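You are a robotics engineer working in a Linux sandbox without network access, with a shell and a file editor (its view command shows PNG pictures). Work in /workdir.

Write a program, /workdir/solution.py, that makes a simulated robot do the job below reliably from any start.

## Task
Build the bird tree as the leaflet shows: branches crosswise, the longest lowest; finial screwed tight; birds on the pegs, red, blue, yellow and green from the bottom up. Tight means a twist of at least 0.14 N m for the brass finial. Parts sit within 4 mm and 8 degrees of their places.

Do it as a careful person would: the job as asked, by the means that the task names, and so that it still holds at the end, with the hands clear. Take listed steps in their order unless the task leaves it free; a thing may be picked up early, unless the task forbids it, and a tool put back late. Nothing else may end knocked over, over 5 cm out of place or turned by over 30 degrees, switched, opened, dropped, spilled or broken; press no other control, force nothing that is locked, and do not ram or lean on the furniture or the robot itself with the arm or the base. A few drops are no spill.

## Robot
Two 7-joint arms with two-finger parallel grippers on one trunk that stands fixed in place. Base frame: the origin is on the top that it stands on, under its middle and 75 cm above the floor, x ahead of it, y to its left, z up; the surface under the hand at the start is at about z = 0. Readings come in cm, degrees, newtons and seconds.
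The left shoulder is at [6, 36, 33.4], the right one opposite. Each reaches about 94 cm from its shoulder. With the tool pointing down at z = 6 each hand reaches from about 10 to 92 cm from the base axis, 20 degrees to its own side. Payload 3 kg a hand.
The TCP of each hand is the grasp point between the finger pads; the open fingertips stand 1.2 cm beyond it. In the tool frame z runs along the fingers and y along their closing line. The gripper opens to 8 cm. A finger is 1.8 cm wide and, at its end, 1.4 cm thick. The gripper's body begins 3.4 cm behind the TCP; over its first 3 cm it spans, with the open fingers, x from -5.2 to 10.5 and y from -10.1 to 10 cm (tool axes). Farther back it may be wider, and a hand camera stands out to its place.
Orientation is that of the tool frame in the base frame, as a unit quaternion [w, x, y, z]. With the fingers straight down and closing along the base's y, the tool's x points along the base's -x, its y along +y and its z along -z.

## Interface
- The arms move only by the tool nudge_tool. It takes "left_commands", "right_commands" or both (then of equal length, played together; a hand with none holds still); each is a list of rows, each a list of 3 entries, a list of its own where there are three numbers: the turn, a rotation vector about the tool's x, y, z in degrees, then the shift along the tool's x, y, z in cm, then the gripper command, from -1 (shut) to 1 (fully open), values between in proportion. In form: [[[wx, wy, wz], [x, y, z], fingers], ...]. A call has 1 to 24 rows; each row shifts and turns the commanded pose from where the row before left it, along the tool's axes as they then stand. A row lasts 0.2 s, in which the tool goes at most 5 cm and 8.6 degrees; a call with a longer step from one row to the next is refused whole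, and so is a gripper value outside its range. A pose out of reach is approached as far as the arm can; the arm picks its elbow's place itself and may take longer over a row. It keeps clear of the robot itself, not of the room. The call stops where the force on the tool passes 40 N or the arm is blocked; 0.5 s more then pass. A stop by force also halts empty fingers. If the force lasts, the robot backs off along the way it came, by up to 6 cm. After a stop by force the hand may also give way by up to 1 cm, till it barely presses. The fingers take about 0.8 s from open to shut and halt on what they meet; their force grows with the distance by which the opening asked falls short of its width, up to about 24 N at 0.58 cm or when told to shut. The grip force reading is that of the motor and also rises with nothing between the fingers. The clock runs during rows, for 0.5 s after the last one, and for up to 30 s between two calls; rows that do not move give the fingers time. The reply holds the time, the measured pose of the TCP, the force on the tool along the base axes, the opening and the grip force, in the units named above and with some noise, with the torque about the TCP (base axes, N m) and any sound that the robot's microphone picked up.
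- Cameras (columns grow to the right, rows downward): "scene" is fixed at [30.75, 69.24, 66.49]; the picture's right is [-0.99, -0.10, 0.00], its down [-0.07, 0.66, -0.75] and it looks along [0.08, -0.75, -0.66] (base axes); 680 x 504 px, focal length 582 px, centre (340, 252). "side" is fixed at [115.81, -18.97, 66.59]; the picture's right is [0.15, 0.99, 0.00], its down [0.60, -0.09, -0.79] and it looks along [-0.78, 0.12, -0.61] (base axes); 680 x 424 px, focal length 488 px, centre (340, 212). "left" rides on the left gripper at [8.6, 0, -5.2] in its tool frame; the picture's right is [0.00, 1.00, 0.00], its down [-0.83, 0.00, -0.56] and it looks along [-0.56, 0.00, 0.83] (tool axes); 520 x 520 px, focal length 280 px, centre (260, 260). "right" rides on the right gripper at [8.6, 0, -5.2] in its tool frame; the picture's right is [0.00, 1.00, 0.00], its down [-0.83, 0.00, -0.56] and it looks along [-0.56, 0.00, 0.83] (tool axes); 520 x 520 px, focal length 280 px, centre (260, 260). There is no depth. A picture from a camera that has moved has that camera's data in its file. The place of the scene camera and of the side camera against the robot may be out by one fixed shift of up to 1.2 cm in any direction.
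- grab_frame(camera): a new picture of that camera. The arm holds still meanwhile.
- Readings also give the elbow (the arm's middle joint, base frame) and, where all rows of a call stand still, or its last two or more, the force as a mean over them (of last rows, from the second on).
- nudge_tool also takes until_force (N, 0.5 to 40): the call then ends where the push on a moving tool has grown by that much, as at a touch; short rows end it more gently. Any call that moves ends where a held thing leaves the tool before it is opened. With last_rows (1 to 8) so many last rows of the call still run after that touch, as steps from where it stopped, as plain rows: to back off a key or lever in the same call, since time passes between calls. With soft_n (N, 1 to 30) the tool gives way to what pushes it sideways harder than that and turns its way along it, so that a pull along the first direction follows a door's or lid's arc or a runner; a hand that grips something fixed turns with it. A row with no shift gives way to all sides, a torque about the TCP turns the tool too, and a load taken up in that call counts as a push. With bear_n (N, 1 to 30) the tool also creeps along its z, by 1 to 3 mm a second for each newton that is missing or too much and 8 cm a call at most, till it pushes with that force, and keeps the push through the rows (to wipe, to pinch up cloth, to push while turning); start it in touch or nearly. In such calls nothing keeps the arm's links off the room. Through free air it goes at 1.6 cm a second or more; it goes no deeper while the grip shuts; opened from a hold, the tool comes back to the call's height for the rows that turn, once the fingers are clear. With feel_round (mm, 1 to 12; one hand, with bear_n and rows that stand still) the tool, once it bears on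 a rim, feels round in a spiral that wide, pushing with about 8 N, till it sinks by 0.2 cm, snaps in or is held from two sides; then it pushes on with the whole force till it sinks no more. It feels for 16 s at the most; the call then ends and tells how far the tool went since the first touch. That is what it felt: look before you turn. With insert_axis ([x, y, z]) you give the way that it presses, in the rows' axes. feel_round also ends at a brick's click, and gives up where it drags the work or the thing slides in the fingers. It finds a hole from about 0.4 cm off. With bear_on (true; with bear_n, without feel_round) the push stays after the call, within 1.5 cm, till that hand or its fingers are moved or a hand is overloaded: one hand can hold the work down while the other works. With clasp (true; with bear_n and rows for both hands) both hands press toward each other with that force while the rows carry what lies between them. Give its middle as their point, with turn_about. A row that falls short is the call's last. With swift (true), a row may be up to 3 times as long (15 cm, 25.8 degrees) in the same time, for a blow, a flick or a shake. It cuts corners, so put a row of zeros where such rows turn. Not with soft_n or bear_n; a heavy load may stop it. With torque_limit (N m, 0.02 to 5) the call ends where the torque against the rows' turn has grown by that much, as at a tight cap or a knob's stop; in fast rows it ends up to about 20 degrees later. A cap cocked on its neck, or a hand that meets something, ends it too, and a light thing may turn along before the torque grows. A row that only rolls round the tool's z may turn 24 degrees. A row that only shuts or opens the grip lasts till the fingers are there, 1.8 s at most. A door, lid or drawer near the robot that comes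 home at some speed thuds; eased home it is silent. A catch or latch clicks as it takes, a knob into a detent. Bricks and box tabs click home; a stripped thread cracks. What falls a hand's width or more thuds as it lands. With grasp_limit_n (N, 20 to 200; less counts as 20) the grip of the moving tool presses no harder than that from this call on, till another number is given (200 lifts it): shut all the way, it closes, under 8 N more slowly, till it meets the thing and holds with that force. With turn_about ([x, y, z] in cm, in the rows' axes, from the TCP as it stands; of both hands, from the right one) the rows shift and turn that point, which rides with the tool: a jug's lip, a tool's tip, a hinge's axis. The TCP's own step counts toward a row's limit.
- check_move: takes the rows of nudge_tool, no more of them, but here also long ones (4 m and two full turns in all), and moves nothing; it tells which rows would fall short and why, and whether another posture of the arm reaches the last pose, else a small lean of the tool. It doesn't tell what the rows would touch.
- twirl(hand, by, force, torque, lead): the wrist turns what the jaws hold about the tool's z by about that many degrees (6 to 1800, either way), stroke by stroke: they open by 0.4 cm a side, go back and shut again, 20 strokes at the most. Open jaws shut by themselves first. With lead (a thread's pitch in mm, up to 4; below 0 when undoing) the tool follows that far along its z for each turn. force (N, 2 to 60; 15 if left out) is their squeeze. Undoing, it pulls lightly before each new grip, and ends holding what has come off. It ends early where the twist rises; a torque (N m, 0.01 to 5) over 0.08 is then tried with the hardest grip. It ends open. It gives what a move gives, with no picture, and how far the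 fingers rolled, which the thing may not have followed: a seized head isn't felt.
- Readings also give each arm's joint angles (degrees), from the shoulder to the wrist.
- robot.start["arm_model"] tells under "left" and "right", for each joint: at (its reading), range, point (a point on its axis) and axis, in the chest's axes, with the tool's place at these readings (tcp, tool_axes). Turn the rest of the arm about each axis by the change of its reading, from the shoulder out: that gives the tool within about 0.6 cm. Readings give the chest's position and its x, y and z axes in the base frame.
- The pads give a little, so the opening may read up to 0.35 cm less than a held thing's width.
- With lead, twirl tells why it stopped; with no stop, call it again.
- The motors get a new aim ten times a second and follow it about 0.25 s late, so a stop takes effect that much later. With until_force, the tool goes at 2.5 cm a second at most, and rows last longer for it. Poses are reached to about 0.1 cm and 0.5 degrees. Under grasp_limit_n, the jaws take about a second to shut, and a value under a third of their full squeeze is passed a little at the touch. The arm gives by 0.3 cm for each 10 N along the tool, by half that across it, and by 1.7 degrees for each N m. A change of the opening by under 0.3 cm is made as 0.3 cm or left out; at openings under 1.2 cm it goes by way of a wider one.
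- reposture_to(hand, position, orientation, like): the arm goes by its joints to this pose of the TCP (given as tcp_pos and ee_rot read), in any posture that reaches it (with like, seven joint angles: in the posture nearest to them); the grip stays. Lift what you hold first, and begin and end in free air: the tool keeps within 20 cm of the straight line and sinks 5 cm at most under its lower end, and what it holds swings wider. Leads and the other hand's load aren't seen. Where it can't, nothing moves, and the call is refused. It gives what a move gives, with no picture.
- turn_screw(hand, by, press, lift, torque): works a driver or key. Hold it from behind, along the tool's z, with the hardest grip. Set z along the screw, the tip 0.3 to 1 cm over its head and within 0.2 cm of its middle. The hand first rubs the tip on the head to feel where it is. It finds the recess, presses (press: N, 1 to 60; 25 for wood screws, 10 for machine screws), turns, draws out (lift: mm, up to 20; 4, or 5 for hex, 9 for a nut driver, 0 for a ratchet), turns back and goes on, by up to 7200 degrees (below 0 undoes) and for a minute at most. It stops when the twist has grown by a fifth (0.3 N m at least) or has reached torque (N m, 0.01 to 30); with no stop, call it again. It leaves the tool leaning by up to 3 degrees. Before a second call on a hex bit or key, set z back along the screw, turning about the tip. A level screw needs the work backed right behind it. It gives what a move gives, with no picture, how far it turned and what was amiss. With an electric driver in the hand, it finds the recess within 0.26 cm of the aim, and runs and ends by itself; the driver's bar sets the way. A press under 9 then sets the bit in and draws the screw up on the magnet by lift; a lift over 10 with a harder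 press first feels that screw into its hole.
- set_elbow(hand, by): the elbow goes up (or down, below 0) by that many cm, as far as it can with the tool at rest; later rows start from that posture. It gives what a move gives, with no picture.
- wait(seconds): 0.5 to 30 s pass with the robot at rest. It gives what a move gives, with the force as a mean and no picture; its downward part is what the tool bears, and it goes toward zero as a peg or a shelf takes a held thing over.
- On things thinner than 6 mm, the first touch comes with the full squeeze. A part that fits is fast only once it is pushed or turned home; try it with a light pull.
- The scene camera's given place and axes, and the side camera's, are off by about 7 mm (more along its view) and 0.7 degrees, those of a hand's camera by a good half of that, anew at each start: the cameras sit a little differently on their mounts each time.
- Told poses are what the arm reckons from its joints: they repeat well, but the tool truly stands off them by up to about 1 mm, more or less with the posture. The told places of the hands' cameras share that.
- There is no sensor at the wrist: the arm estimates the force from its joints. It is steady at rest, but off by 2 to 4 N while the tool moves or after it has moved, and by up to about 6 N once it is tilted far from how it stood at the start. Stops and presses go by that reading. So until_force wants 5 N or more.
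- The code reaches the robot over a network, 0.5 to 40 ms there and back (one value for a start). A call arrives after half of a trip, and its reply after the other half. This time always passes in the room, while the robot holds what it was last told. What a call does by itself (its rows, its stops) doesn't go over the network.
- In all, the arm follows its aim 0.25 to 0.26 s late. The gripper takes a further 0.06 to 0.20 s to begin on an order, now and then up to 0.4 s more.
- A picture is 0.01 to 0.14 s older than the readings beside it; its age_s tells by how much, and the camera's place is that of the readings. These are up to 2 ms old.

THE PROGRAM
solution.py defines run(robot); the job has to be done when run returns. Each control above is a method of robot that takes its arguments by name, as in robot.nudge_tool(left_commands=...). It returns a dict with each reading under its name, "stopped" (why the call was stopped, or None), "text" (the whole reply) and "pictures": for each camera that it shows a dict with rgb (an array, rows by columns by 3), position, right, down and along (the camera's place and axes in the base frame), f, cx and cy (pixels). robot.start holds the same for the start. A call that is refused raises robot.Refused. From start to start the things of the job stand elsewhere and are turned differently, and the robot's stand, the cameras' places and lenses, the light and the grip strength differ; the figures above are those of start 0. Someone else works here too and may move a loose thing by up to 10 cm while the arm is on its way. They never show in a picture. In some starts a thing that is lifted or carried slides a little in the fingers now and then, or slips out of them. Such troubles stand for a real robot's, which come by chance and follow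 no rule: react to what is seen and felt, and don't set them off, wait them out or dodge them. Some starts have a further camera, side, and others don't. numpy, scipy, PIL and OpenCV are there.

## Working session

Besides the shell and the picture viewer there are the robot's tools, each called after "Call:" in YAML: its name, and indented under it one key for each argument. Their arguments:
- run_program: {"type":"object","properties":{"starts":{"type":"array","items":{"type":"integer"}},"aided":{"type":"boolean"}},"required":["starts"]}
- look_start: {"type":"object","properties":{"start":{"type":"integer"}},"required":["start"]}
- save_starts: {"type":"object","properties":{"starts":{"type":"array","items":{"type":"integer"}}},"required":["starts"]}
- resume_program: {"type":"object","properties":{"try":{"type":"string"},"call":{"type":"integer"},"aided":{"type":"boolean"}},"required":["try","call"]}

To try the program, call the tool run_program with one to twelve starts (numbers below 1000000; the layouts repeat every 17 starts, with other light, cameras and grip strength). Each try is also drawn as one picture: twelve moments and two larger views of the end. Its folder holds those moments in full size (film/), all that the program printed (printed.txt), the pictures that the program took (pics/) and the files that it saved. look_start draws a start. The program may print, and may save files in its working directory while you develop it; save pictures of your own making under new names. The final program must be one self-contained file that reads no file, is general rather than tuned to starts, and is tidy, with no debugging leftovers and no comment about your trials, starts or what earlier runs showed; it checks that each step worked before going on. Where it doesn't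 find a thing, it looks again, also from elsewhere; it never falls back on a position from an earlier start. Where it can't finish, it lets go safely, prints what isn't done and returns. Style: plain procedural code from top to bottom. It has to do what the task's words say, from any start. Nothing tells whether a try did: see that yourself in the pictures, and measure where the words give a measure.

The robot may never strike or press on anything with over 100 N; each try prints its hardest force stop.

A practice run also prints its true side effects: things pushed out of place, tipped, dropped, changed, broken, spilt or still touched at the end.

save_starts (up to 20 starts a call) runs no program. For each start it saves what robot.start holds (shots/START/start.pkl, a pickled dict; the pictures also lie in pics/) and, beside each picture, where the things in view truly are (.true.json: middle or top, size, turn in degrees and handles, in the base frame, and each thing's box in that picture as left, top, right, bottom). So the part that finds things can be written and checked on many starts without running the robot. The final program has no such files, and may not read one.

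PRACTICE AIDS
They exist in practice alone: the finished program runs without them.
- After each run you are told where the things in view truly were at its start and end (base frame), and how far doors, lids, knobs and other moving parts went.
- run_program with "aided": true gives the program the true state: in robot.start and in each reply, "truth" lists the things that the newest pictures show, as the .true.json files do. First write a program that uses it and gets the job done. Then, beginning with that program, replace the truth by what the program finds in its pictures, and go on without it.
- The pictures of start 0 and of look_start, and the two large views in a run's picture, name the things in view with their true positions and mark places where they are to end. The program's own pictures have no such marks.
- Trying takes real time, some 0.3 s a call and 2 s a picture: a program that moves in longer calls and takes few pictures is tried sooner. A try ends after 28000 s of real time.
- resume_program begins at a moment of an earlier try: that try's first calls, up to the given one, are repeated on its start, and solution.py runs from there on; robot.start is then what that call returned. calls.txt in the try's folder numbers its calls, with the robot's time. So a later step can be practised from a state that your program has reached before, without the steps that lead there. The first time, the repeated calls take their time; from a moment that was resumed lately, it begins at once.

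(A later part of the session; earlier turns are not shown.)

View /workdir/dev/sc0.png

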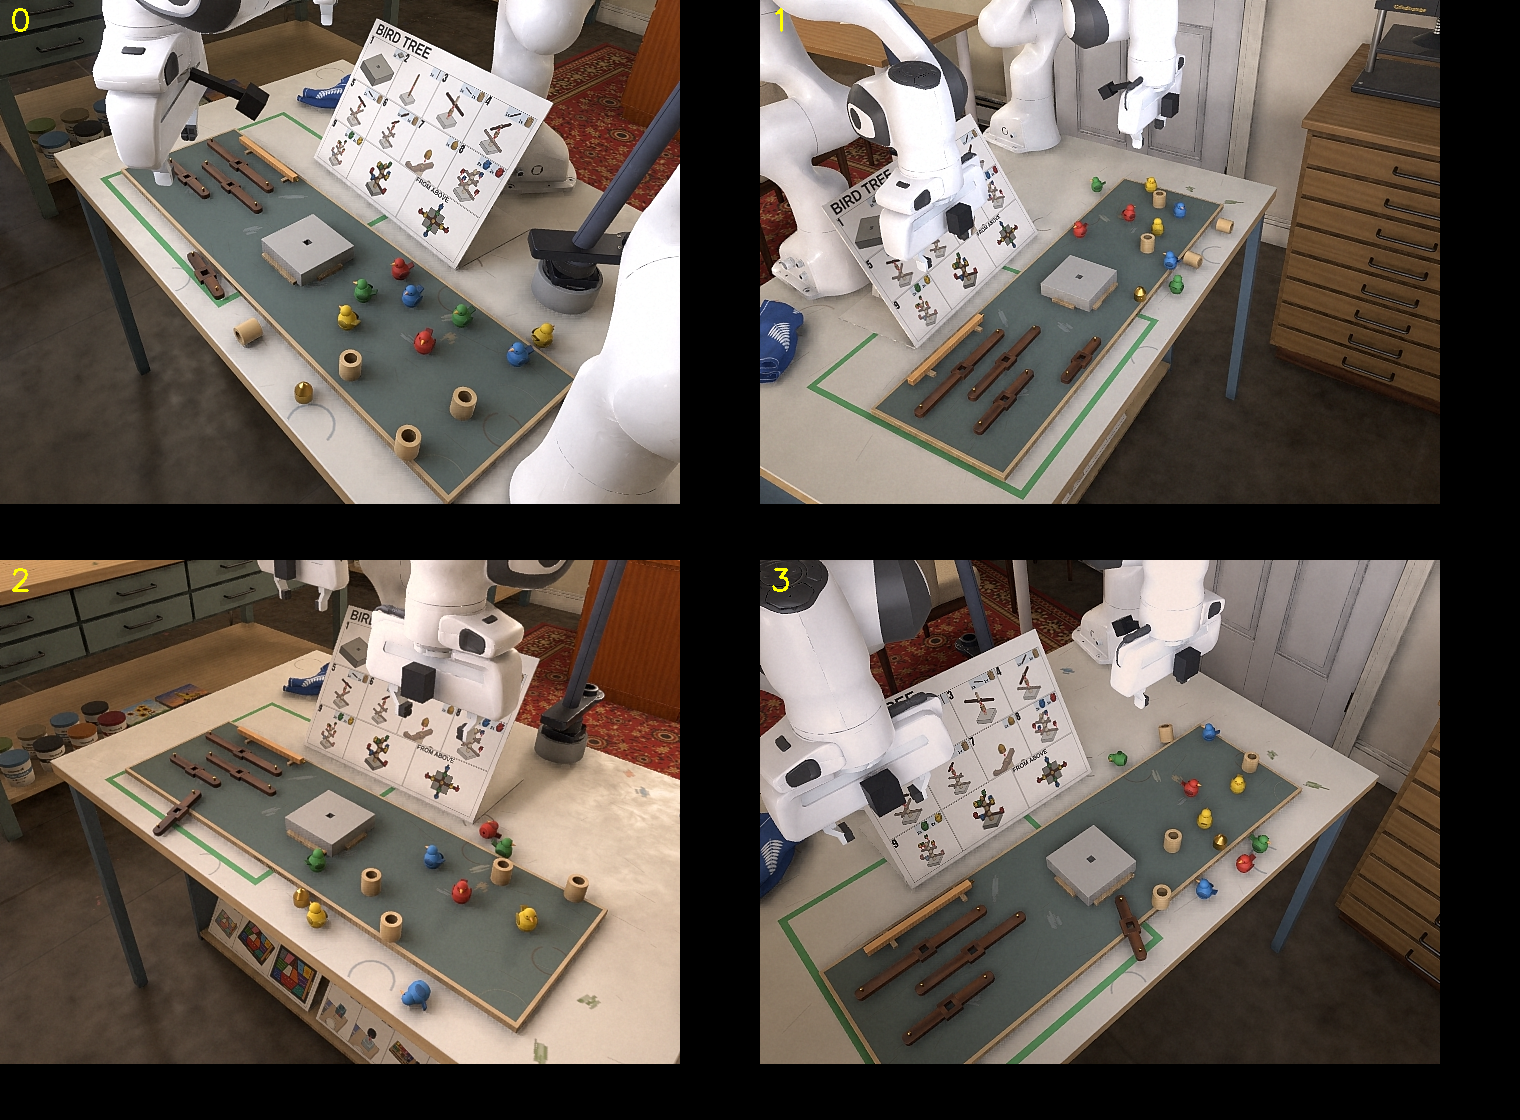

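View /workdir/dev/sc4.png

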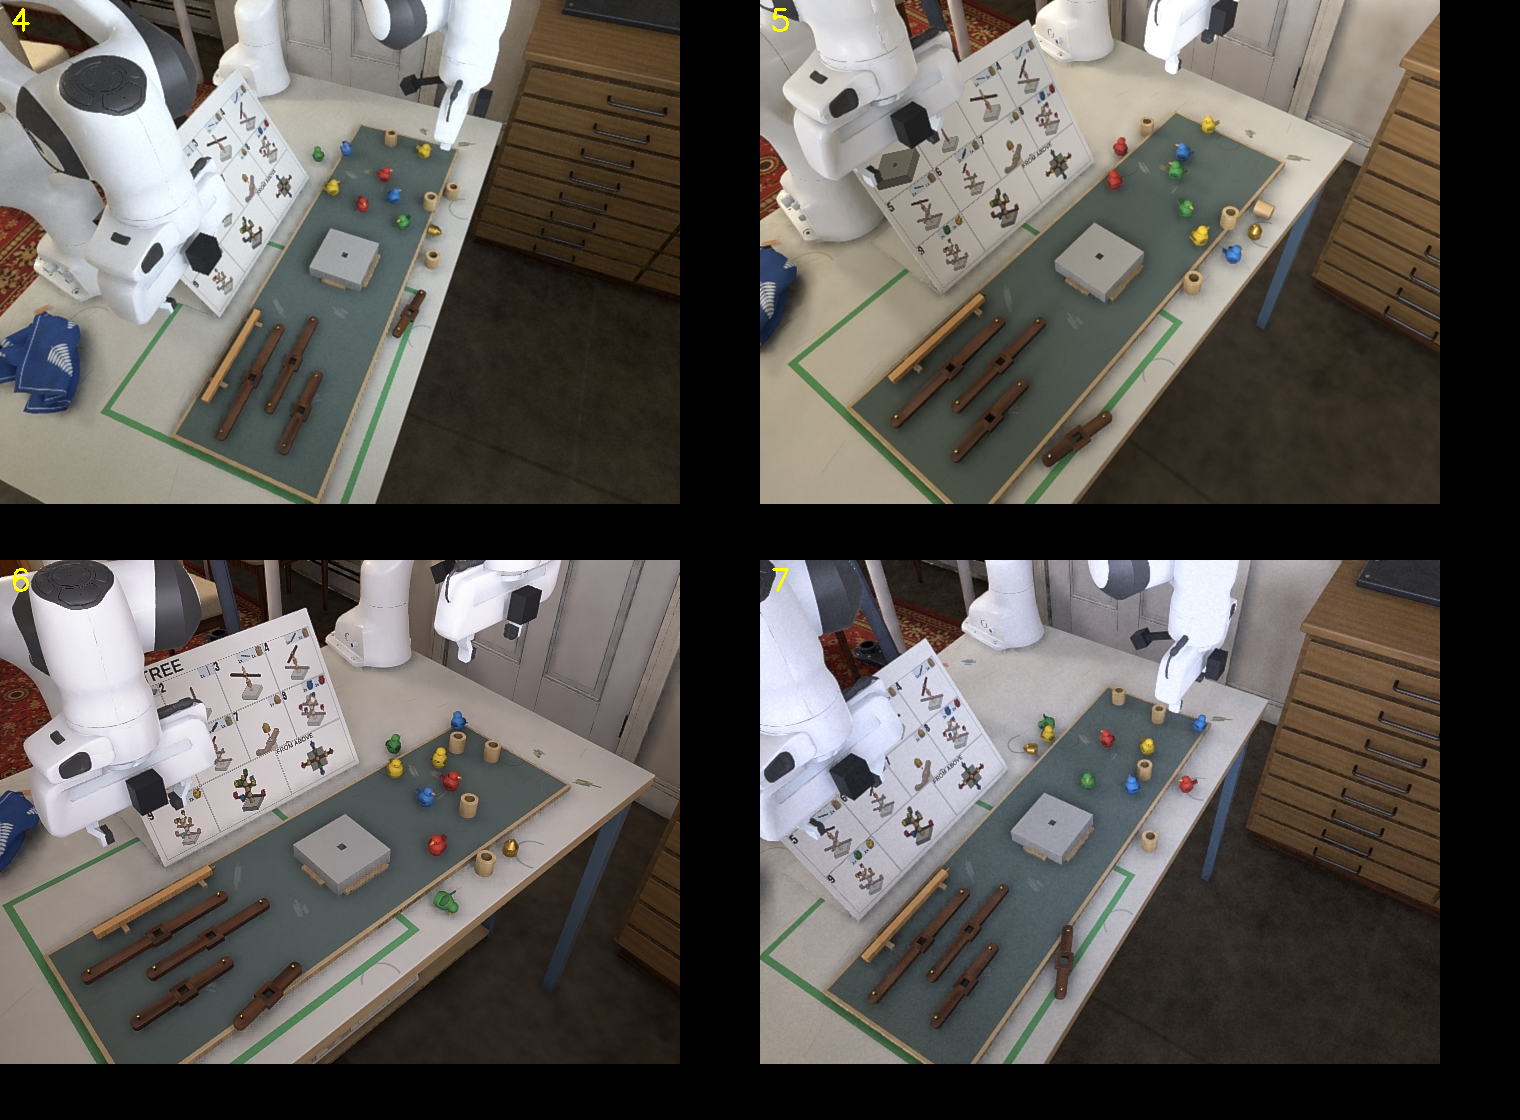

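View /workdir/dev/sc8.png

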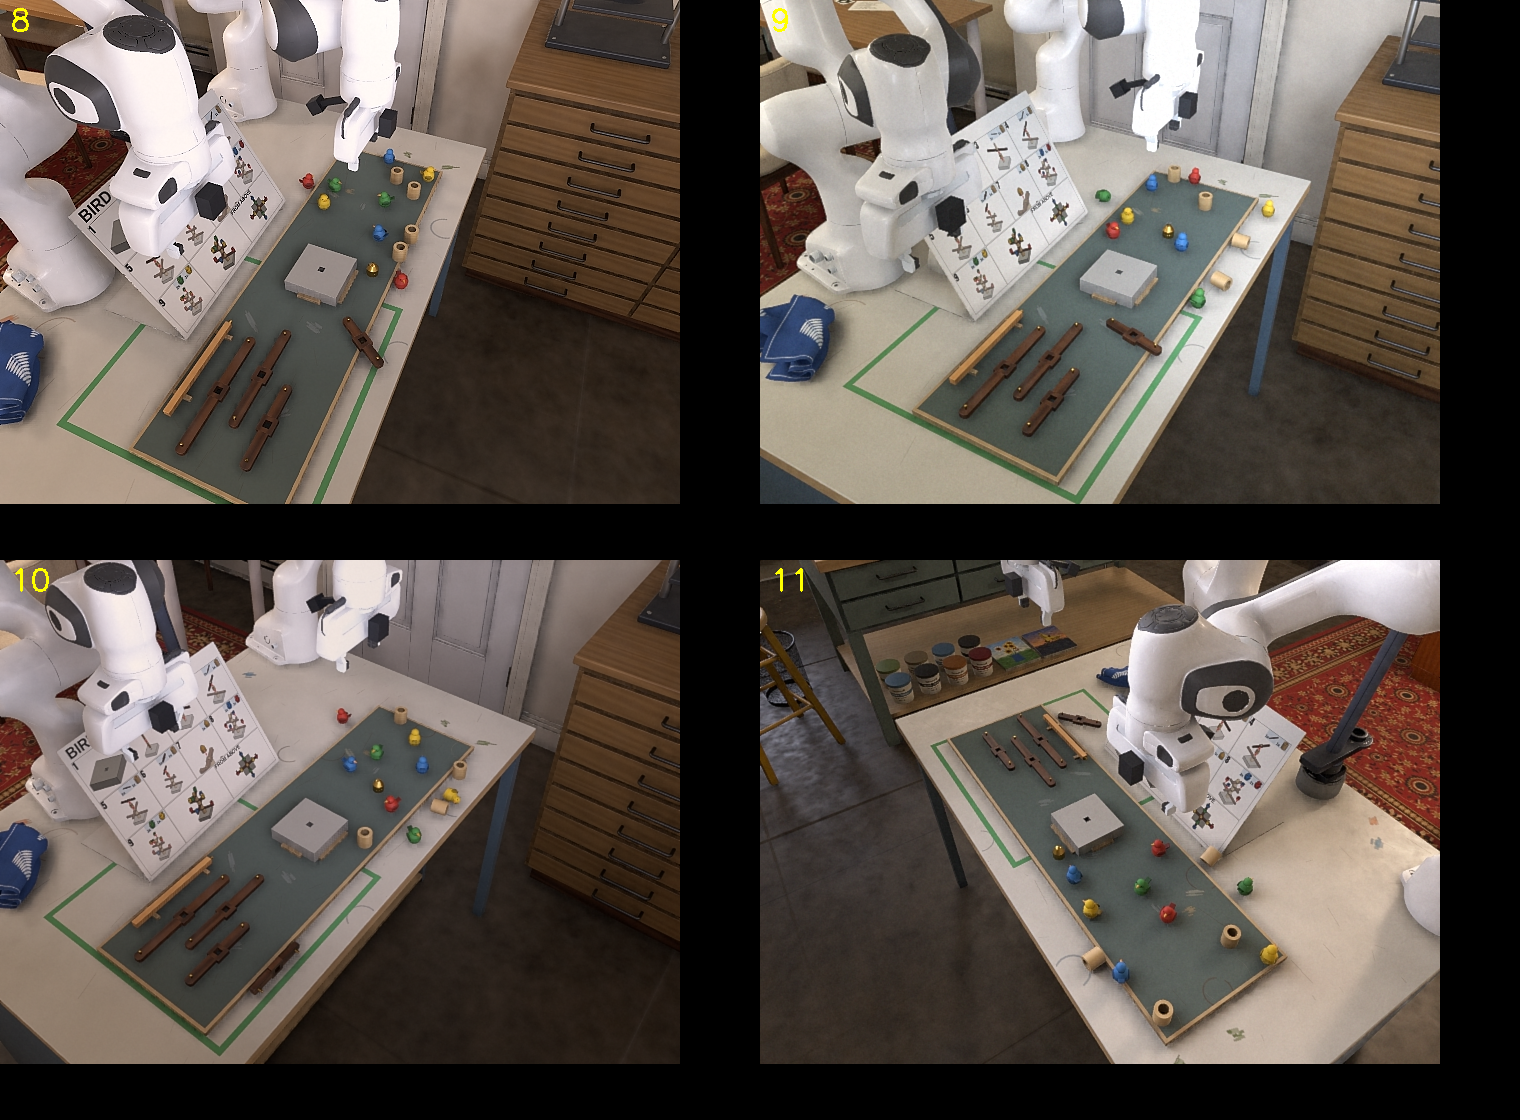

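View /workdir/dev/sc12.png

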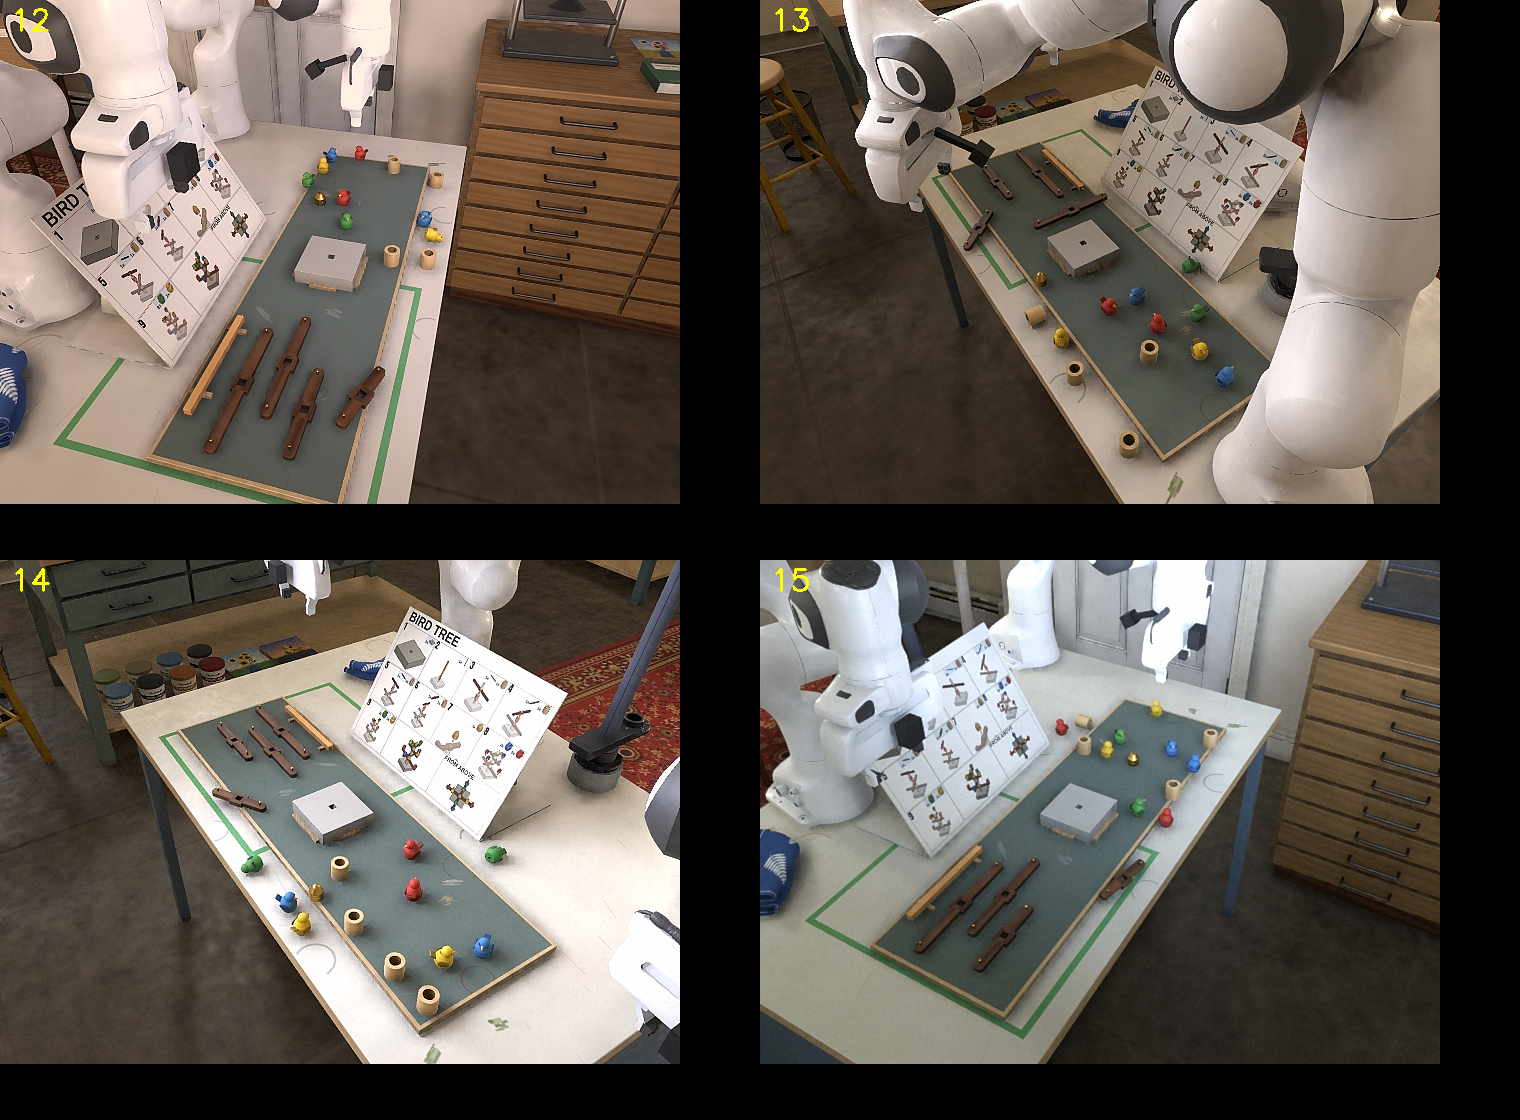

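```bash
cd /workdir; cat > dev/m2.py <<'E'
import json,glob
for i in range(17):
    d={}
    for f in glob.glob(f'shots/{i}/pics/*.true.json'):
        for t in json.load(open(f))['things']:
            d[(t['name'],tuple(t['centre']))]=t
    print('==',i,len(d), set(k for t in d.values() for k in t)-{'name','centre','size','yaw','tilt','foot_top_z','box'})
    for k in sorted(d):
        t=d[k]
        if t['name'] in('perching bird','wooden spacer') and t['tilt']==0: continue
        print('  ',t['name'],t['centre'],t['size'] if i<3 else '',t['yaw'],t['tilt'],t['foot_top_z'])
E
python3 dev/m2.py
```

```text
== 0 16 set()
   long branch [59.3, -20.7, 2.2] [20.0, 2.8, 1.9] 135.0 0 [1.2, 3.1]
   longest branch [59.4, -28.3, 2.2] [23.0, 2.8, 1.9] 135.0 0 [1.2, 3.1]
   shortest branch [58.2, 2.7, 1.0] [12.0, 2.8, 1.9] 128.0 0 [0.0, 1.9]
   square tree stem [53.5, -29.9, 2.5] [1.2, 1.2, 20.0] -32.0 90 [1.9, 3.1]
   wooden spacer [48.6, 14.7, 1.4] [3.0, 3.0, 3.2] -45.0 90 [-0.6, 3.3]
== 1 16 set()
   long branch [52.3, -41.5, 2.2] [20.0, 2.8, 1.9] 90.0 0 [1.2, 3.1]
   longest branch [47.0, -47.0, 2.2] [23.0, 2.8, 1.9] 90.0 0 [1.2, 3.1]
   shortest branch [63.6, -34.7, 2.2] [12.0, 2.8, 1.9] 90.0 0 [1.2, 3.1]
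   square tree stem [41.7, -44.0, 2.5] [1.2, 1.2, 20.0] -103.0 90 [1.9, 3.1]
   wooden spacer [68.6, 2.6, 1.4] [3.0, 3.0, 3.2] -96.0 90 [-0.6, 3.3]
   wooden spacer [69.7, 18.1, 1.4] [3.0, 3.0, 3.2] 90.0 90 [-0.6, 3.3]
== 2 16 set()
   long branch [52.3, -41.5, 2.2] [20.0, 2.8, 1.9] 90.0 0 [1.2, 3.1]
   longest branch [47.0, -47.0, 2.2] [23.0, 2.8, 1.9] 90.0 0 [1.2, 3.1]
   perching bird [34.2, 4.4, 1.1] [2.7, 3.6, 3.7] 93.0 93 [-0.7, 3.0]
   perching bird [70.6, 15.2, 1.1] [2.7, 3.6, 3.7] -107.0 93 [-0.7, 3.0]
   shortest branch [67.8, -40.4, 1.9] [12.0, 2.8, 1.9] -169.0 9 [0.0, 3.8]
   square tree stem [41.7, -44.0, 2.5] [1.2, 1.2, 20.0] -87.0 90 [1.9, 3.1]
== 3 16 set()
   long branch [52.3, -41.5, 2.2]  90.0 0 [1.2, 3.1]
   longest branch [47.0, -47.0, 2.2]  90.0 0 [1.2, 3.1]
   perching bird [35.0, 6.0, 1.1]  126.0 93 [-0.7, 3.0]
   shortest branch [65.6, -20.2, 2.2]  -25.0 0 [1.2, 3.1]
   square tree stem [41.7, -44.0, 2.5]  -102.0 90 [1.9, 3.1]
   wooden spacer [37.1, 18.2, 2.1]  -146.0 25 [-0.3, 4.4]
== 4 16 set()
   long branch [52.3, -41.5, 2.2]  90.0 0 [1.2, 3.1]
   longest branch [47.0, -47.0, 2.2]  90.0 0 [1.2, 3.1]
   shortest branch [68.7, -23.0, 1.0]  -100.0 0 [0.0, 1.9]
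   square tree stem [41.7, -44.0, 2.5]  -83.0 90 [1.9, 3.1]
== 5 16 set()
   long branch [52.3, -41.5, 2.2]  90.0 0 [1.2, 3.1]
   longest branch [47.0, -47.0, 2.2]  90.0 0 [1.2, 3.1]
   shortest branch [69.0, -43.0, 1.0]  75.0 0 [0.0, 1.9]
   square tree stem [41.7, -44.0, 2.5]  -85.0 90 [1.9, 3.1]
   wooden spacer [68.9, 12.4, 1.4]  94.0 90 [-0.6, 3.3]
== 6 16 set()
   long branch [52.3, -41.5, 2.2]  90.0 0 [1.2, 3.1]
   longest branch [47.0, -47.0, 2.2]  90.0 0 [1.2, 3.1]
   perching bird [69.7, -10.6, 1.6]  111.0 93 [-0.8, 3.9]
   shortest branch [65.2, -40.7, 2.2]  -80.0 0 [1.2, 3.1]
   square tree stem [41.7, -44.0, 2.5]  -79.0 90 [1.9, 3.1]
== 7 16 set()
   long branch [52.3, -41.5, 2.2]  90.0 0 [1.2, 3.1]
   longest branch [47.0, -47.0, 2.2]  90.0 0 [1.2, 3.1]
   perching bird [34.0, 8.1, 1.7]  -64.0 93 [-0.5, 3.8]
   shortest branch [68.5, -37.9, 1.6]  -64.0 12 [-0.1, 3.4]
   square tree stem [41.7, -44.0, 2.5]  -95.0 90 [1.9, 3.1]
== 8 16 set()
   long branch [52.3, -41.5, 2.2]  90.0 0 [1.2, 3.1]
   longest branch [47.0, -47.0, 2.2]  90.0 0 [1.2, 3.1]
   shortest branch [65.8, -28.1, 2.2]  145.0 0 [1.2, 3.1]
   square tree stem [41.7, -44.0, 2.5]  -102.0 90 [1.9, 3.1]
== 9 16 set()
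   long branch [52.3, -41.5, 2.2]  90.0 0 [1.2, 3.1]
   longest branch [47.0, -47.0, 2.2]  90.0 0 [1.2, 3.1]
   perching bird [33.8, 9.7, 1.4]  -86.0 93 [-0.5, 3.2]
   shortest branch [62.0, -29.5, 2.2]  -13.0 0 [1.2, 3.1]
   square tree stem [41.7, -44.0, 2.5]  -79.0 90 [1.9, 3.1]
   wooden spacer [68.4, 8.0, 1.4]  -88.0 90 [-0.6, 3.3]
   wooden spacer [69.6, -6.7, 1.4]  -107.0 90 [-0.6, 3.3]
== 10 16 set()
   long branch [52.3, -41.5, 2.2]  90.0 0 [1.2, 3.1]
   longest branch [47.0, -47.0, 2.2]  90.0 0 [1.2, 3.1]
   perching bird [70.2, 10.0, 1.1]  -132.0 107 [-1.1, 3.3]
   shortest branch [67.7, -45.1, 1.4]  -91.0 90 [0.0, 2.8]
   square tree stem [41.7, -44.0, 2.5]  -93.0 90 [1.9, 3.1]
   wooden spacer [69.8, 5.1, 1.4]  -79.0 90 [-0.6, 3.3]
== 11 16 set()
   long branch [52.3, -41.5, 2.2]  90.0 0 [1.2, 3.1]
   longest branch [47.0, -47.0, 2.2]  90.0 0 [1.2, 3.1]
   shortest branch [33.9, -50.0, 1.0]  127.0 0 [0.0, 1.9]
   square tree stem [41.7, -44.0, 2.5]  -99.0 90 [1.9, 3.1]
   wooden spacer [36.2, 3.4, 2.0]  85.0 64 [-0.5, 4.5]
   wooden spacer [67.7, 8.9, 1.4]  -86.0 90 [-0.6, 3.3]
== 12 16 set()
   long branch [52.3, -41.5, 2.2]  90.0 0 [1.2, 3.1]
   longest branch [47.0, -47.0, 2.2]  90.0 0 [1.2, 3.1]
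   perching bird [70.3, -1.1, 1.1]  -134.0 107 [-1.1, 3.3]
   shortest branch [64.8, -44.4, 2.2]  -109.0 0 [1.2, 3.1]
   square tree stem [41.7, -44.0, 2.5]  -66.0 90 [1.9, 3.1]
== 13 16 set()
   long branch [47.7, -15.6, 2.2]  -133.0 0 [1.2, 3.1]
   longest branch [59.4, -28.3, 2.2]  135.0 0 [1.2, 3.1]
   perching bird [19.3, -4.4, 1.4]  -43.0 93 [-0.5, 3.2]
   shortest branch [66.4, -5.2, 1.8]  83.0 10 [-0.1, 3.6]
   square tree stem [53.5, -29.9, 2.5]  -48.0 90 [1.9, 3.1]
   wooden spacer [47.0, 15.3, 1.4]  133.0 90 [-0.6, 3.3]
== 14 16 set()
   long branch [52.3, -41.5, 2.2]  90.0 0 [1.2, 3.1]
   longest branch [47.0, -47.0, 2.2]  90.0 0 [1.2, 3.1]
   perching bird [33.0, 7.0, 1.6]  -83.0 93 [-0.8, 3.9]
   perching bird [71.1, -13.7, 1.6]  97.0 93 [-0.8, 3.9]
   shortest branch [65.3, -30.7, 2.2]  -59.0 0 [1.2, 3.1]
   square tree stem [41.7, -44.0, 2.5]  -102.0 90 [1.9, 3.1]
== 15 16 set()
   long branch [52.3, -41.5, 2.2]  90.0 0 [1.2, 3.1]
   longest branch [47.0, -47.0, 2.2]  90.0 0 [1.2, 3.1]
   shortest branch [68.0, -27.4, 1.5]  -100.0 24 [-0.2, 3.2]
   square tree stem [41.7, -44.0, 2.5]  -95.0 90 [1.9, 3.1]
   wooden spacer [35.9, 12.6, 1.4]  92.0 90 [-0.6, 3.3]
== 16 16 set()
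   long branch [52.3, -41.5, 2.2]  90.0 0 [1.2, 3.1]
   longest branch [47.0, -47.0, 2.2]  90.0 0 [1.2, 3.1]
   perching bird [70.1, 24.8, 1.7]  91.0 93 [-0.5, 3.8]
   perching bird [70.4, -13.2, 1.4]  63.0 93 [-0.5, 3.2]
   shortest branch [70.2, -44.0, 1.0]  74.0 0 [0.0, 1.9]
   square tree stem [41.7, -44.0, 2.5]  -82.0 90 [1.9, 3.1]
```

```bash
cd /workdir; cat > dev/m3.py <<'E'
import pickle, numpy as np, cv2
from PIL import Image
s=pickle.load(open('shots/0/start.pkl','rb'))
im=s['pictures']['scene']['rgb']
src=np.float32([[378,19],[552,103],[457,266],[315,160]])
dst=np.float32([[0,0],[1200,0],[1200,1000],[0,1000]])
H=cv2.getPerspectiveTransform(src,dst)
Image.fromarray(cv2.warpPerspective(im,H,(1200,1000),flags=cv2.INTER_CUBIC)).save('dev/leaf.png')
E
python3 dev/m3.py
```

```text
(no output)
```

View /workdir/dev/leaf.png

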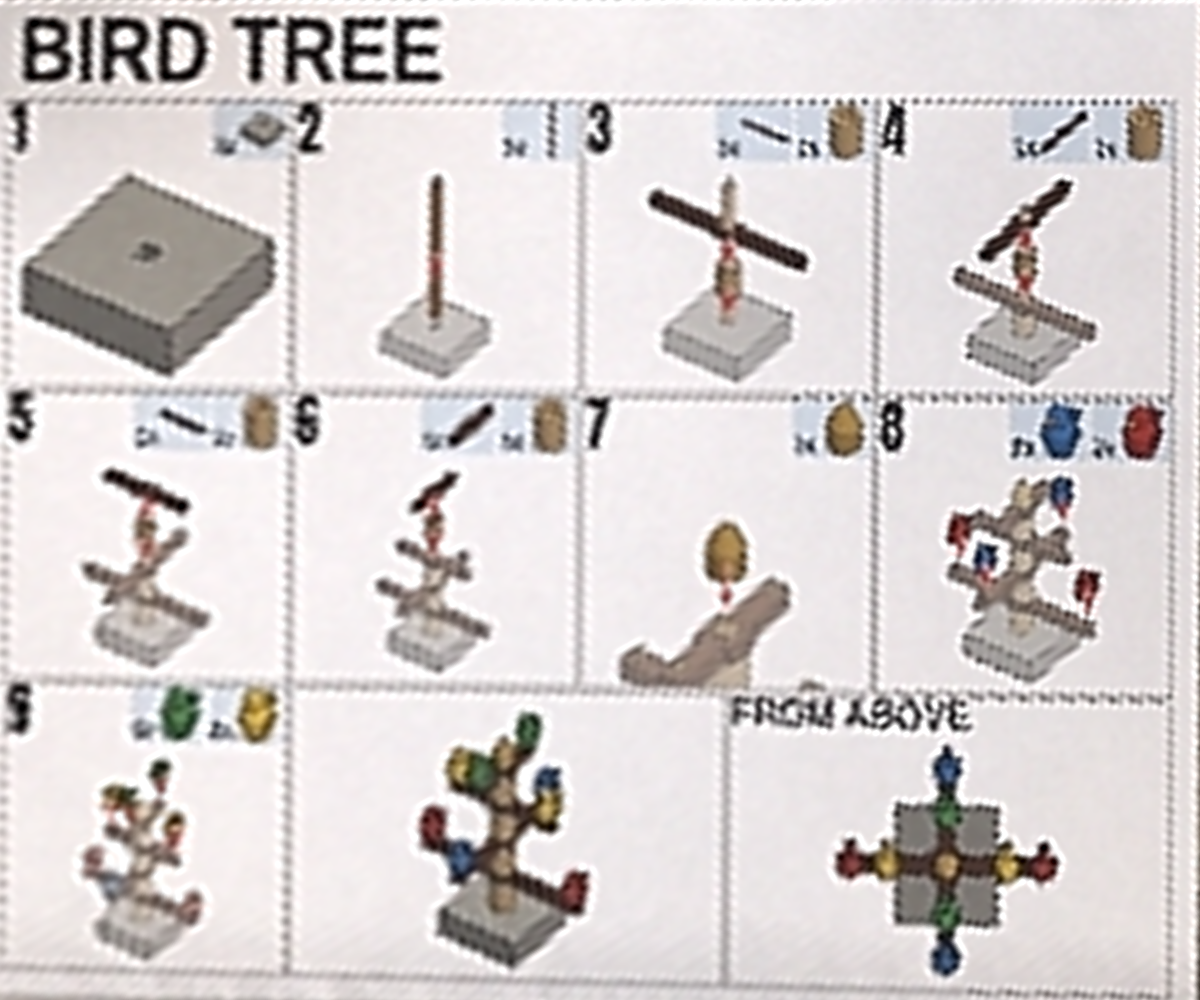

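Call:
look_start:
  start: 1

```text
time: 0.0
left_tcp_pos: [57.25, 3.06, 28.04]
left_ee_rot: [0.0, -0.002, 1.0, 0.0]
left_ft_force: [0.0, 0.0, 0.0]
left_wrist_torque: [0.0, 0.0, 0.0]
left_width: 7.99
left_gripper_force: 0.1
left_joint angles: [29.0, 13.3, 4.0, 109.0, -1.1, 57.8, 33.6]
left_elbow: [19.1, 28.11, 62.3]
right_tcp_pos: [45.1, -44.39, 25.54]
right_ee_rot: [0.001, 0.002, 1.0, 0.0]
right_ft_force: [0.0, 0.0, 0.0]
right_wrist_torque: [0.0, 0.0, 0.0]
right_width: 7.99
right_gripper_force: 0.1
right_joint angles: [-14.0, -19.6, 1.9, 151.8, 0.9, 47.7, -12.7]
right_elbow: [3.29, -34.99, 65.89]
chest position: [0.0, -0.01, 33.4]
chest axes: [[1.0, 0.0, 0.0], [0.0, 1.0, 0.0], [0.0, 0.0, 1.0]]
pictures: runs/002_start1/pics/000_scene.png, runs/002_start1/pics/000_right.png, runs/002_start1/pics/000_left.png, runs/002_start1/pics/000_side.png
```

View /workdir/runs/002_start1/pics/000_side.png

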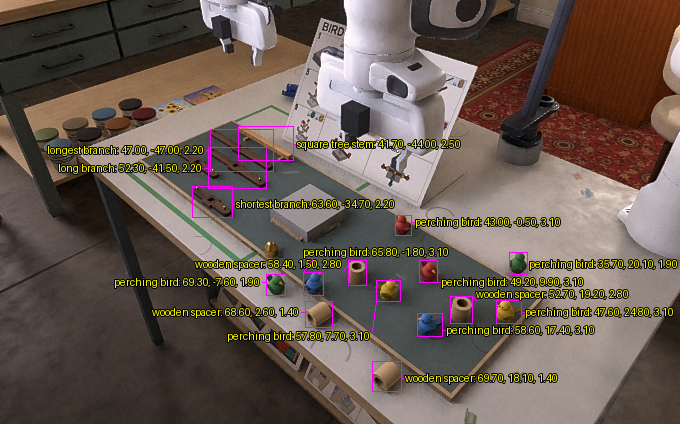

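```bash
cd /workdir; cat > dev/m4.py <<'E'
import pickle, numpy as np, cv2
from PIL import Image
ims=[]
for i in [1,2,3,5,11,16]:
    s=pickle.load(open(f'shots/{i}/start.pkl','rb'))
    im=s['pictures']['side']['rgb'].copy()
    cv2.putText(im,str(i),(10,30),0,1,(255,255,0),2)
    ims.append(im)
Image.fromarray(np.vstack([np.hstack(ims[:2]),np.hstack(ims[2:4]),np.hstack(ims[4:])])).save(f'dev/sd.png')
E
python3 dev/m4.py
```

```text
(no output)
```

View /workdir/dev/sd.png

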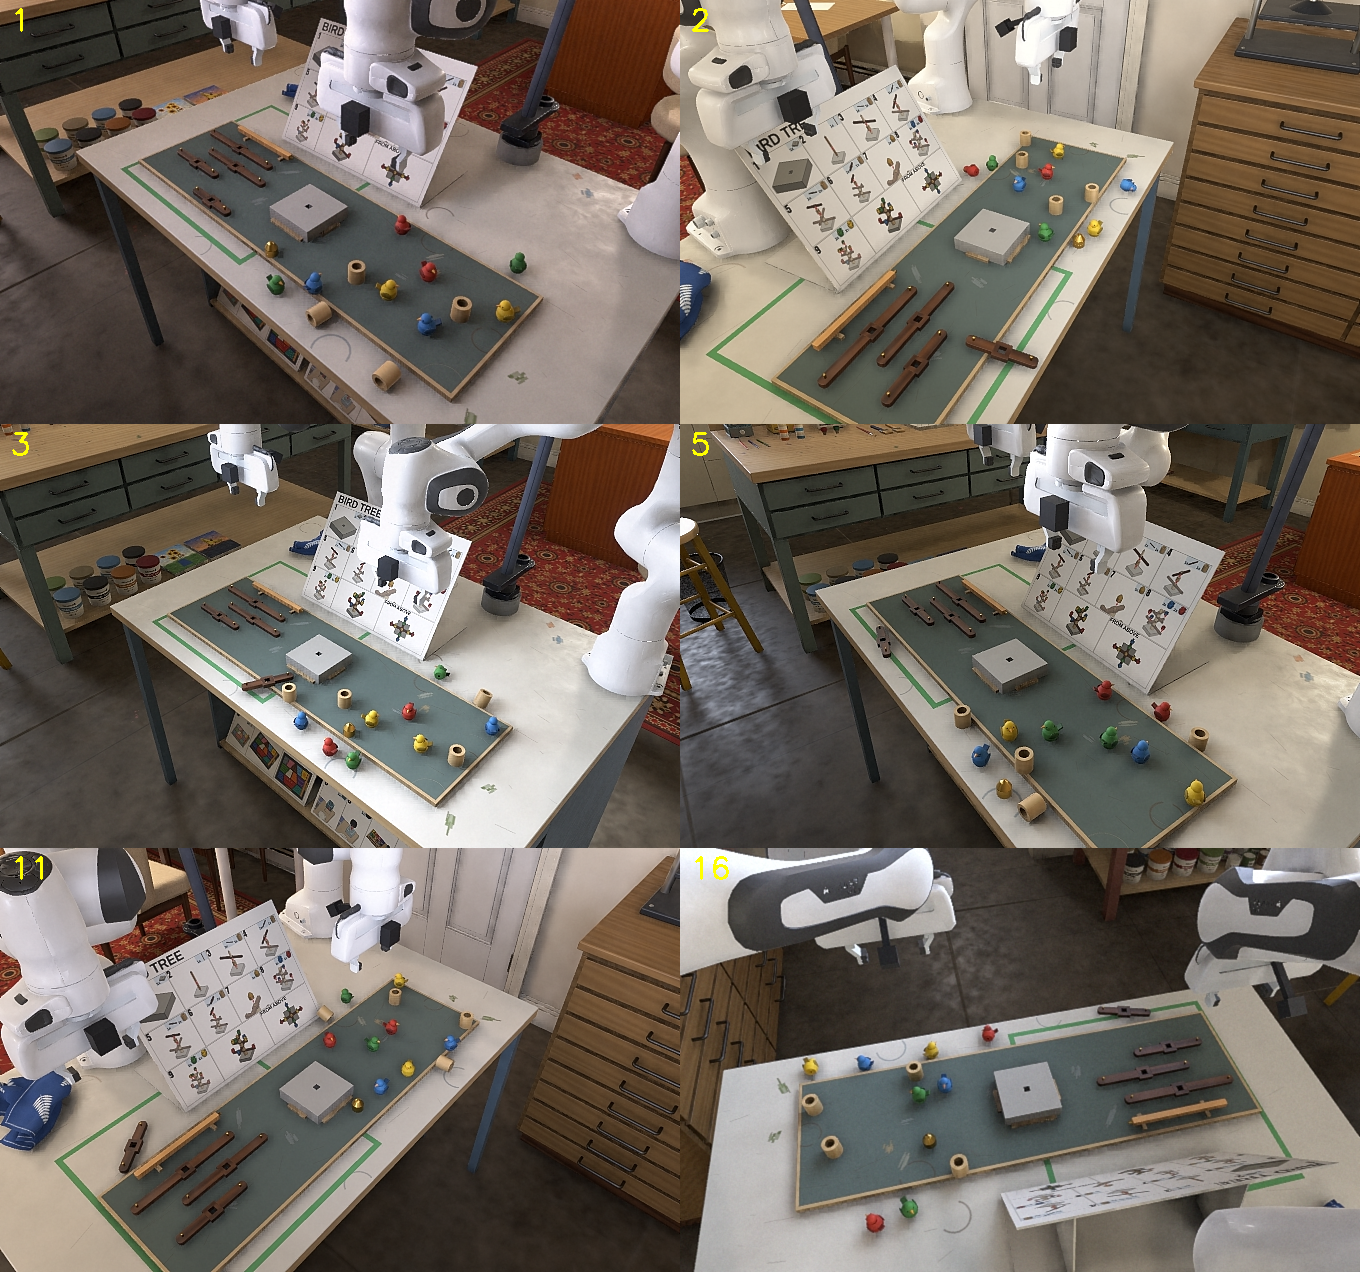

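```bash
cd /workdir; cat > dev/xlib.py <<'E'
import numpy as np, time, pickle, os
from scipy.spatial.transform import Rotation as Rot
DOWN=np.array([[-1.,0,0],[0,1,0],[0,0,-1]])
class S: pass
def Rz(a): return Rot.from_euler('z',a,degrees=True).as_matrix()
def Ry(a): return Rot.from_euler('y',a,degrees=True).as_matrix()
def Rx(a): return Rot.from_euler('x',a,degrees=True).as_matrix()
def ori(yaw,tilt=0):
    "tilt>0: fingers point forward (away from the camera side), camera on top"
    return Rz(yaw)@Ry(-tilt)@DOWN
def init(robot):
    S.r=robot; S.last=robot.start; S.g={'left':1.,'right':1.}; S.log=[]
def pose(h):
    q=S.last[h+'_ee_rot']
    return np.array(S.last[h+'_tcp_pos'],float),Rot.from_quat([q[1],q[2],q[3],q[0]]).as_matrix()
def rows_to(p0,R0,p1,R1,g,step=4.5,ang=8):
    rv=Rot.from_matrix(R0.T@R1).as_rotvec()
    n=int(max(1,np.ceil(np.linalg.norm(p1-p0)/step),np.ceil(np.degrees(np.linalg.norm(rv))/ang)))
    rows=[];R=R0
    for i in range(n):
        rows.append([np.degrees(rv/n).tolist(),(R.T@(p1-p0)/n).tolist(),g])
        R=R@Rot.from_rotvec(rv/n).as_matrix()
    return rows
def go(h,p,R=None,g=None,step=4.5,ang=8,**kw):
    p0,R0=pose(h)
    if R is None: R=R0
    if g is not None: S.g[h]=g
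    rows=rows_to(p0,R0,np.array(p,float),R,S.g[h],step,ang)
    for i in range(0,len(rows),24):
        t=time.time()
        S.last=S.r.nudge_tool(**{h+'_commands':rows[i:i+24]},**kw)
        if S.last['stopped']: print('STOP',S.last['stopped']); break
    p2,R2=pose(h)
    print(h,'go',np.round(p,2),'err',np.round(p2-p,2),round(np.degrees(Rot.from_matrix(R2.T@R).magnitude()),2),'F',S.last[h+'_ft_force'],'w',S.last[h+'_width'],'q',S.last[h+'_joint angles'],'pics',list(S.last.get('pictures',{})),'dt %.1f'%(time.time()-t))
    return S.last
def grip(h,g,**kw):
    S.g[h]=g
    S.last=S.r.nudge_tool(**{h+'_commands':[[[0,0,0],[0,0,0],g]]},**kw)
    print(h,'grip',g,'w',S.last[h+'_width'],S.last[h+'_gripper_force'],S.last['stopped'],S.last[h+'_ft_force'])
def snap(cam,tag=''):
    t=time.time()
    r=S.r.grab_frame(camera=cam)
    S.last={**S.last,**r}
    S.log.append((tag,cam,{k:v for k,v in r.items()}))
    print('snap',len(S.log)-1,tag,cam,'dt %.1f'%(time.time()-t))
    return r['pictures'][cam]
def dump(): pickle.dump(S.log,open('log.pkl','wb'))
CAM=np.array([8.6,0,-5.2]); ALONG=np.array([-.5614,0,.8276])
def view(h,target,dist,yaw,tilt,up=0):
    R=ori(yaw,tilt)
    a=Ry(up)@ALONG
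    p=np.array(target)-R@(CAM+a*dist)
    go(h,p,R)
E
cat > dev/e1.py <<'E'
def run(robot):
    init(robot)
    print(os.getcwd(), os.path.exists('/workdir/dev'), [a for a in dir(robot) if not a.startswith('_')])
    r=go('left',[50,5,28],ori(0,0)); print(r['text'])
    snap('left','over')
    go('left',[48,8,12],ori(0,0)); snap('left','near')
    go('left',[50,-8,25],ori(-60,0))
    go('right',[45,-50,25],ori(0,0)); snap('right','over')
    go('left',[54,-17,10],ori(-60,0)); snap('left','base')
    go('left',[54,-17,6.5],ori(-60,0)); snap('left','base')
    go('left',[54,-10,25],ori(-60,0))
    go('left',[50,-12,16],ori(-170,30)); snap('left','leaf')
    go('left',[45,-10,14],ori(-180,30)); snap('left','leaf')
    go('left',[45,-22,14],ori(-180,30)); snap('left','leaf')
    go('left',[55,5,25],ori(-90,0))
    go('right',[43,-53,6],ori(0,0)); snap('right','stemend')
    go('right',[43,-53,6],ori(90,0)); snap('right','stemend')
    go('right',[45,-35,8],ori(90,0)); snap('right','stemend2')
    go('right',[52,-42,6],ori(90,0)); snap('right','branch')
    go('right',[55,-44,25],ori(90,0)); snap('right','branch')
    snap('scene'); snap('side')
    dump()
E
cat dev/xlib.py dev/e1.py > solution.py
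```

```text
(no output)
```

Call:
run_program:
  starts: [1]

```text
start 1: the program ran to its end; ended at 27 s after 31 calls; force stops 0; side effects: none; picture: runs/003_start1/film.png
truly, at the start (base frame, cm): square tree stem middle [41.7, -44.0, 2.5], turned -103.0 degrees; wooden spacer middle [68.6, 2.6, 1.4], turned -96.0 degrees; perching bird middle [43.0, -0.5, 3.1], turned -18.0 degrees; perching bird middle [49.2, 9.9, 3.1], turned 157.0 degrees; perching bird middle [58.6, 17.4, 3.1], turned 49.0 degrees; wooden spacer middle [58.4, 1.5, 2.8], turned -32.0 degrees; long branch middle [52.3, -41.5, 2.2], turned 90.0 degrees; perching bird middle [65.8, -1.8, 3.1], turned -89.0 degrees; longest branch middle [47.0, -47.0, 2.2], turned 90.0 degrees; wooden spacer middle [69.7, 18.1, 1.4], turned 90.0 degrees; perching bird middle [57.8, 7.7, 3.1], turned -150.0 degrees; perching bird middle [47.6, 24.8, 3.1], turned 45.0 degrees; perching bird middle [35.7, 20.1, 1.9], turned -60.0 degrees; wooden spacer middle [52.7, 19.2, 2.8], turned 35.0 degrees; shortest branch middle [63.6, -34.7, 2.2], turned 90.0 degrees; perching bird middle [69.3, -7.6, 1.9], turned -180.0 degrees
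truly, at the end (base frame, cm): square tree stem middle [41.7, -44.0, 2.5], turned -103.0 degrees; wooden spacer middle [68.6, 2.6, 1.4], turned -96.0 degrees; perching bird middle [43.0, -0.5, 3.1], turned -18.0 degrees; perching bird middle [49.2, 9.9, 3.1], turned 157.0 degrees; perching bird middle [58.6, 17.4, 3.1], turned 49.0 degrees; wooden spacer middle [58.4, 1.5, 2.8], turned -32.0 degrees; long branch middle [52.3, -41.5, 2.2], turned 90.0 degrees; perching bird middle [65.8, -1.8, 3.1], turned -89.0 degrees; longest branch middle [47.0, -47.0, 2.2], turned 90.0 degrees; wooden spacer middle [69.7, 18.1, 1.4], turned 90.0 degrees; perching bird middle [57.8, 7.7, 3.1], turned -150.0 degrees; perching bird middle [47.6, 24.8, 3.1], turned 45.0 degrees; perching bird middle [35.7, 20.1, 1.9], turned -60.0 degrees; wooden spacer middle [52.7, 19.2, 2.8], turned 35.0 degrees; shortest branch middle [63.6, -34.7, 2.2], turned 90.0 degrees; perching bird middle [69.3, -7.6, 1.9], turned -180.0 degrees
0, 0.0], [0.0, 1.0, 0.0], [0.0, 0.0, 1.0]]
snap 0 over left dt 0.6
left go [48  8 12] err [-0.11  0.06 -0.03] 0.36 F [0.7, -0.4, 1.2] w 7.99 q [28.8, 13.9, 4.7, 136.7, -2.2, 29.5, 34.9] pics [] dt 0.7
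snap 1 near left dt 0.5
left go [50 -8 25] err [ 0.13 -0.08  0.03] 0.38 F [1.6, 1.0, 0.1] w 7.99 q [29.9, 18.4, 16.4, 107.1, -6.2, 55.8, -11.0] pics [] dt 1.2
right go [ 45 -50  25] err [-0.03 -0.06 -0.03] 0.34 F [0.2, -1.1, -0.3] w 7.99 q [-17.1, -16.3, -2.8, 149.7, -0.8, 46.6, -19.0] pics [] dt 0.5
snap 2 over right dt 0.8
left go [ 54 -17  10] err [0.05 0.   0.09] 0.28 F [0.8, -0.3, 1.1] w 7.99 q [37.2, 46.3, 13.3, 85.4, -12.7, 49.5, -5.2] pics [] dt 0.7
snap 3 base left dt 0.5
left go [ 54.  -17.    6.5] err [-0.12 -0.03 -0.08] 0.53 F [1.3, -0.2, 0.2] w 7.99 q [37.7, 50.0, 12.7, 84.7, -13.6, 46.8, -5.2] pics [] dt 0.5
snap 4 base left dt 0.5
left go [ 54 -10  25] err [0.07 0.02 0.  ] 0.36 F [1.6, 0.7, -0.9] w 7.99 q [29.6, 25.5, 16.3, 96.8, -7.8, 58.9, -11.6] pics [] dt 0.9
left go [ 50 -12  16] err [ 0.04  0.02 -0.03] 0.22 F [1.1, -1.7, -0.6] w 7.99 q [11.7, 47.7, 39.2, 84.8, -3.8, 73.3, -123.0] pics [] dt 1.9
snap 5 leaf left dt 0.8
left go [ 45 -10  14] err [-0.09  0.04 -0.11] 0.19 F [-0.1, -1.8, 0.1] w 7.99 q [9.5, 43.6, 41.4, 96.4, -5.9, 69.9, -129.5] pics [] dt 0.5
snap 6 leaf left dt 0.5
left go [ 45 -22  14] err [0.04 0.   0.02] 0.26 F [0.3, -2.2, -0.6] w 7.99 q [26.8, 59.8, 38.7, 65.3, -8.9, 81.1, -122.5] pics [] dt 0.7
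snap 7 leaf left dt 0.6
left go [55  5 25] err [ 0.1  -0.03  0.03] 0.5 F [0.4, -0.5, -1.1] w 7.99 q [10.1, 11.4, 22.9, 117.7, -5.4, 51.6, -54.2] pics [] dt 1.6
right go [ 43 -53   6] err [ 0.05 -0.03  0.04] 0.34 F [2.4, -0.4, 1.8] w 7.99 q [-19.5, 13.3, -4.2, 153.7, 4.3, 13.2, -28.1] pics [] dt 1.0
snap 8 stemend right dt 0.5
right go [ 43 -53   6] err [0.03 0.01 0.04] 0.36 F [-1.2, -0.9, 1.8] w 7.99 q [-39.1, 13.6, 11.8, 153.5, -12.6, 13.4, -105.7] pics [] dt 1.6
snap 9 stemend right dt 0.6
right go [ 45 -35   8] err [0.13 0.05 0.03] 0.27 F [-0.3, 0.1, 1.2] w 7.99 q [-21.4, 8.2, 20.6, 157.0, -10.4, 15.8, -80.9] pics [] dt 0.9
snap 10 stemend2 right dt 0.8
right go [ 52 -42   6] err [-0.09 -0.15 -0.07] 0.54 F [-0.6, -1.8, 1.7] w 7.99 q [-24.9, 19.5, 14.6, 143.3, -15.0, 18.3, -86.4] pics [] dt 0.7
snap 11 branch right dt 0.4
right go [ 55 -44  25] err [0.03 0.06 0.12] 0.16 F [0.3, -1.0, -1.0] w 7.99 q [-29.8, -2.8, 20.6, 134.6, 1.2, 48.0, -100.0] pics [] dt 0.8
snap 12 branch right dt 0.6
snap 13  scene dt 0.6
snap 14  side dt 0.5
```

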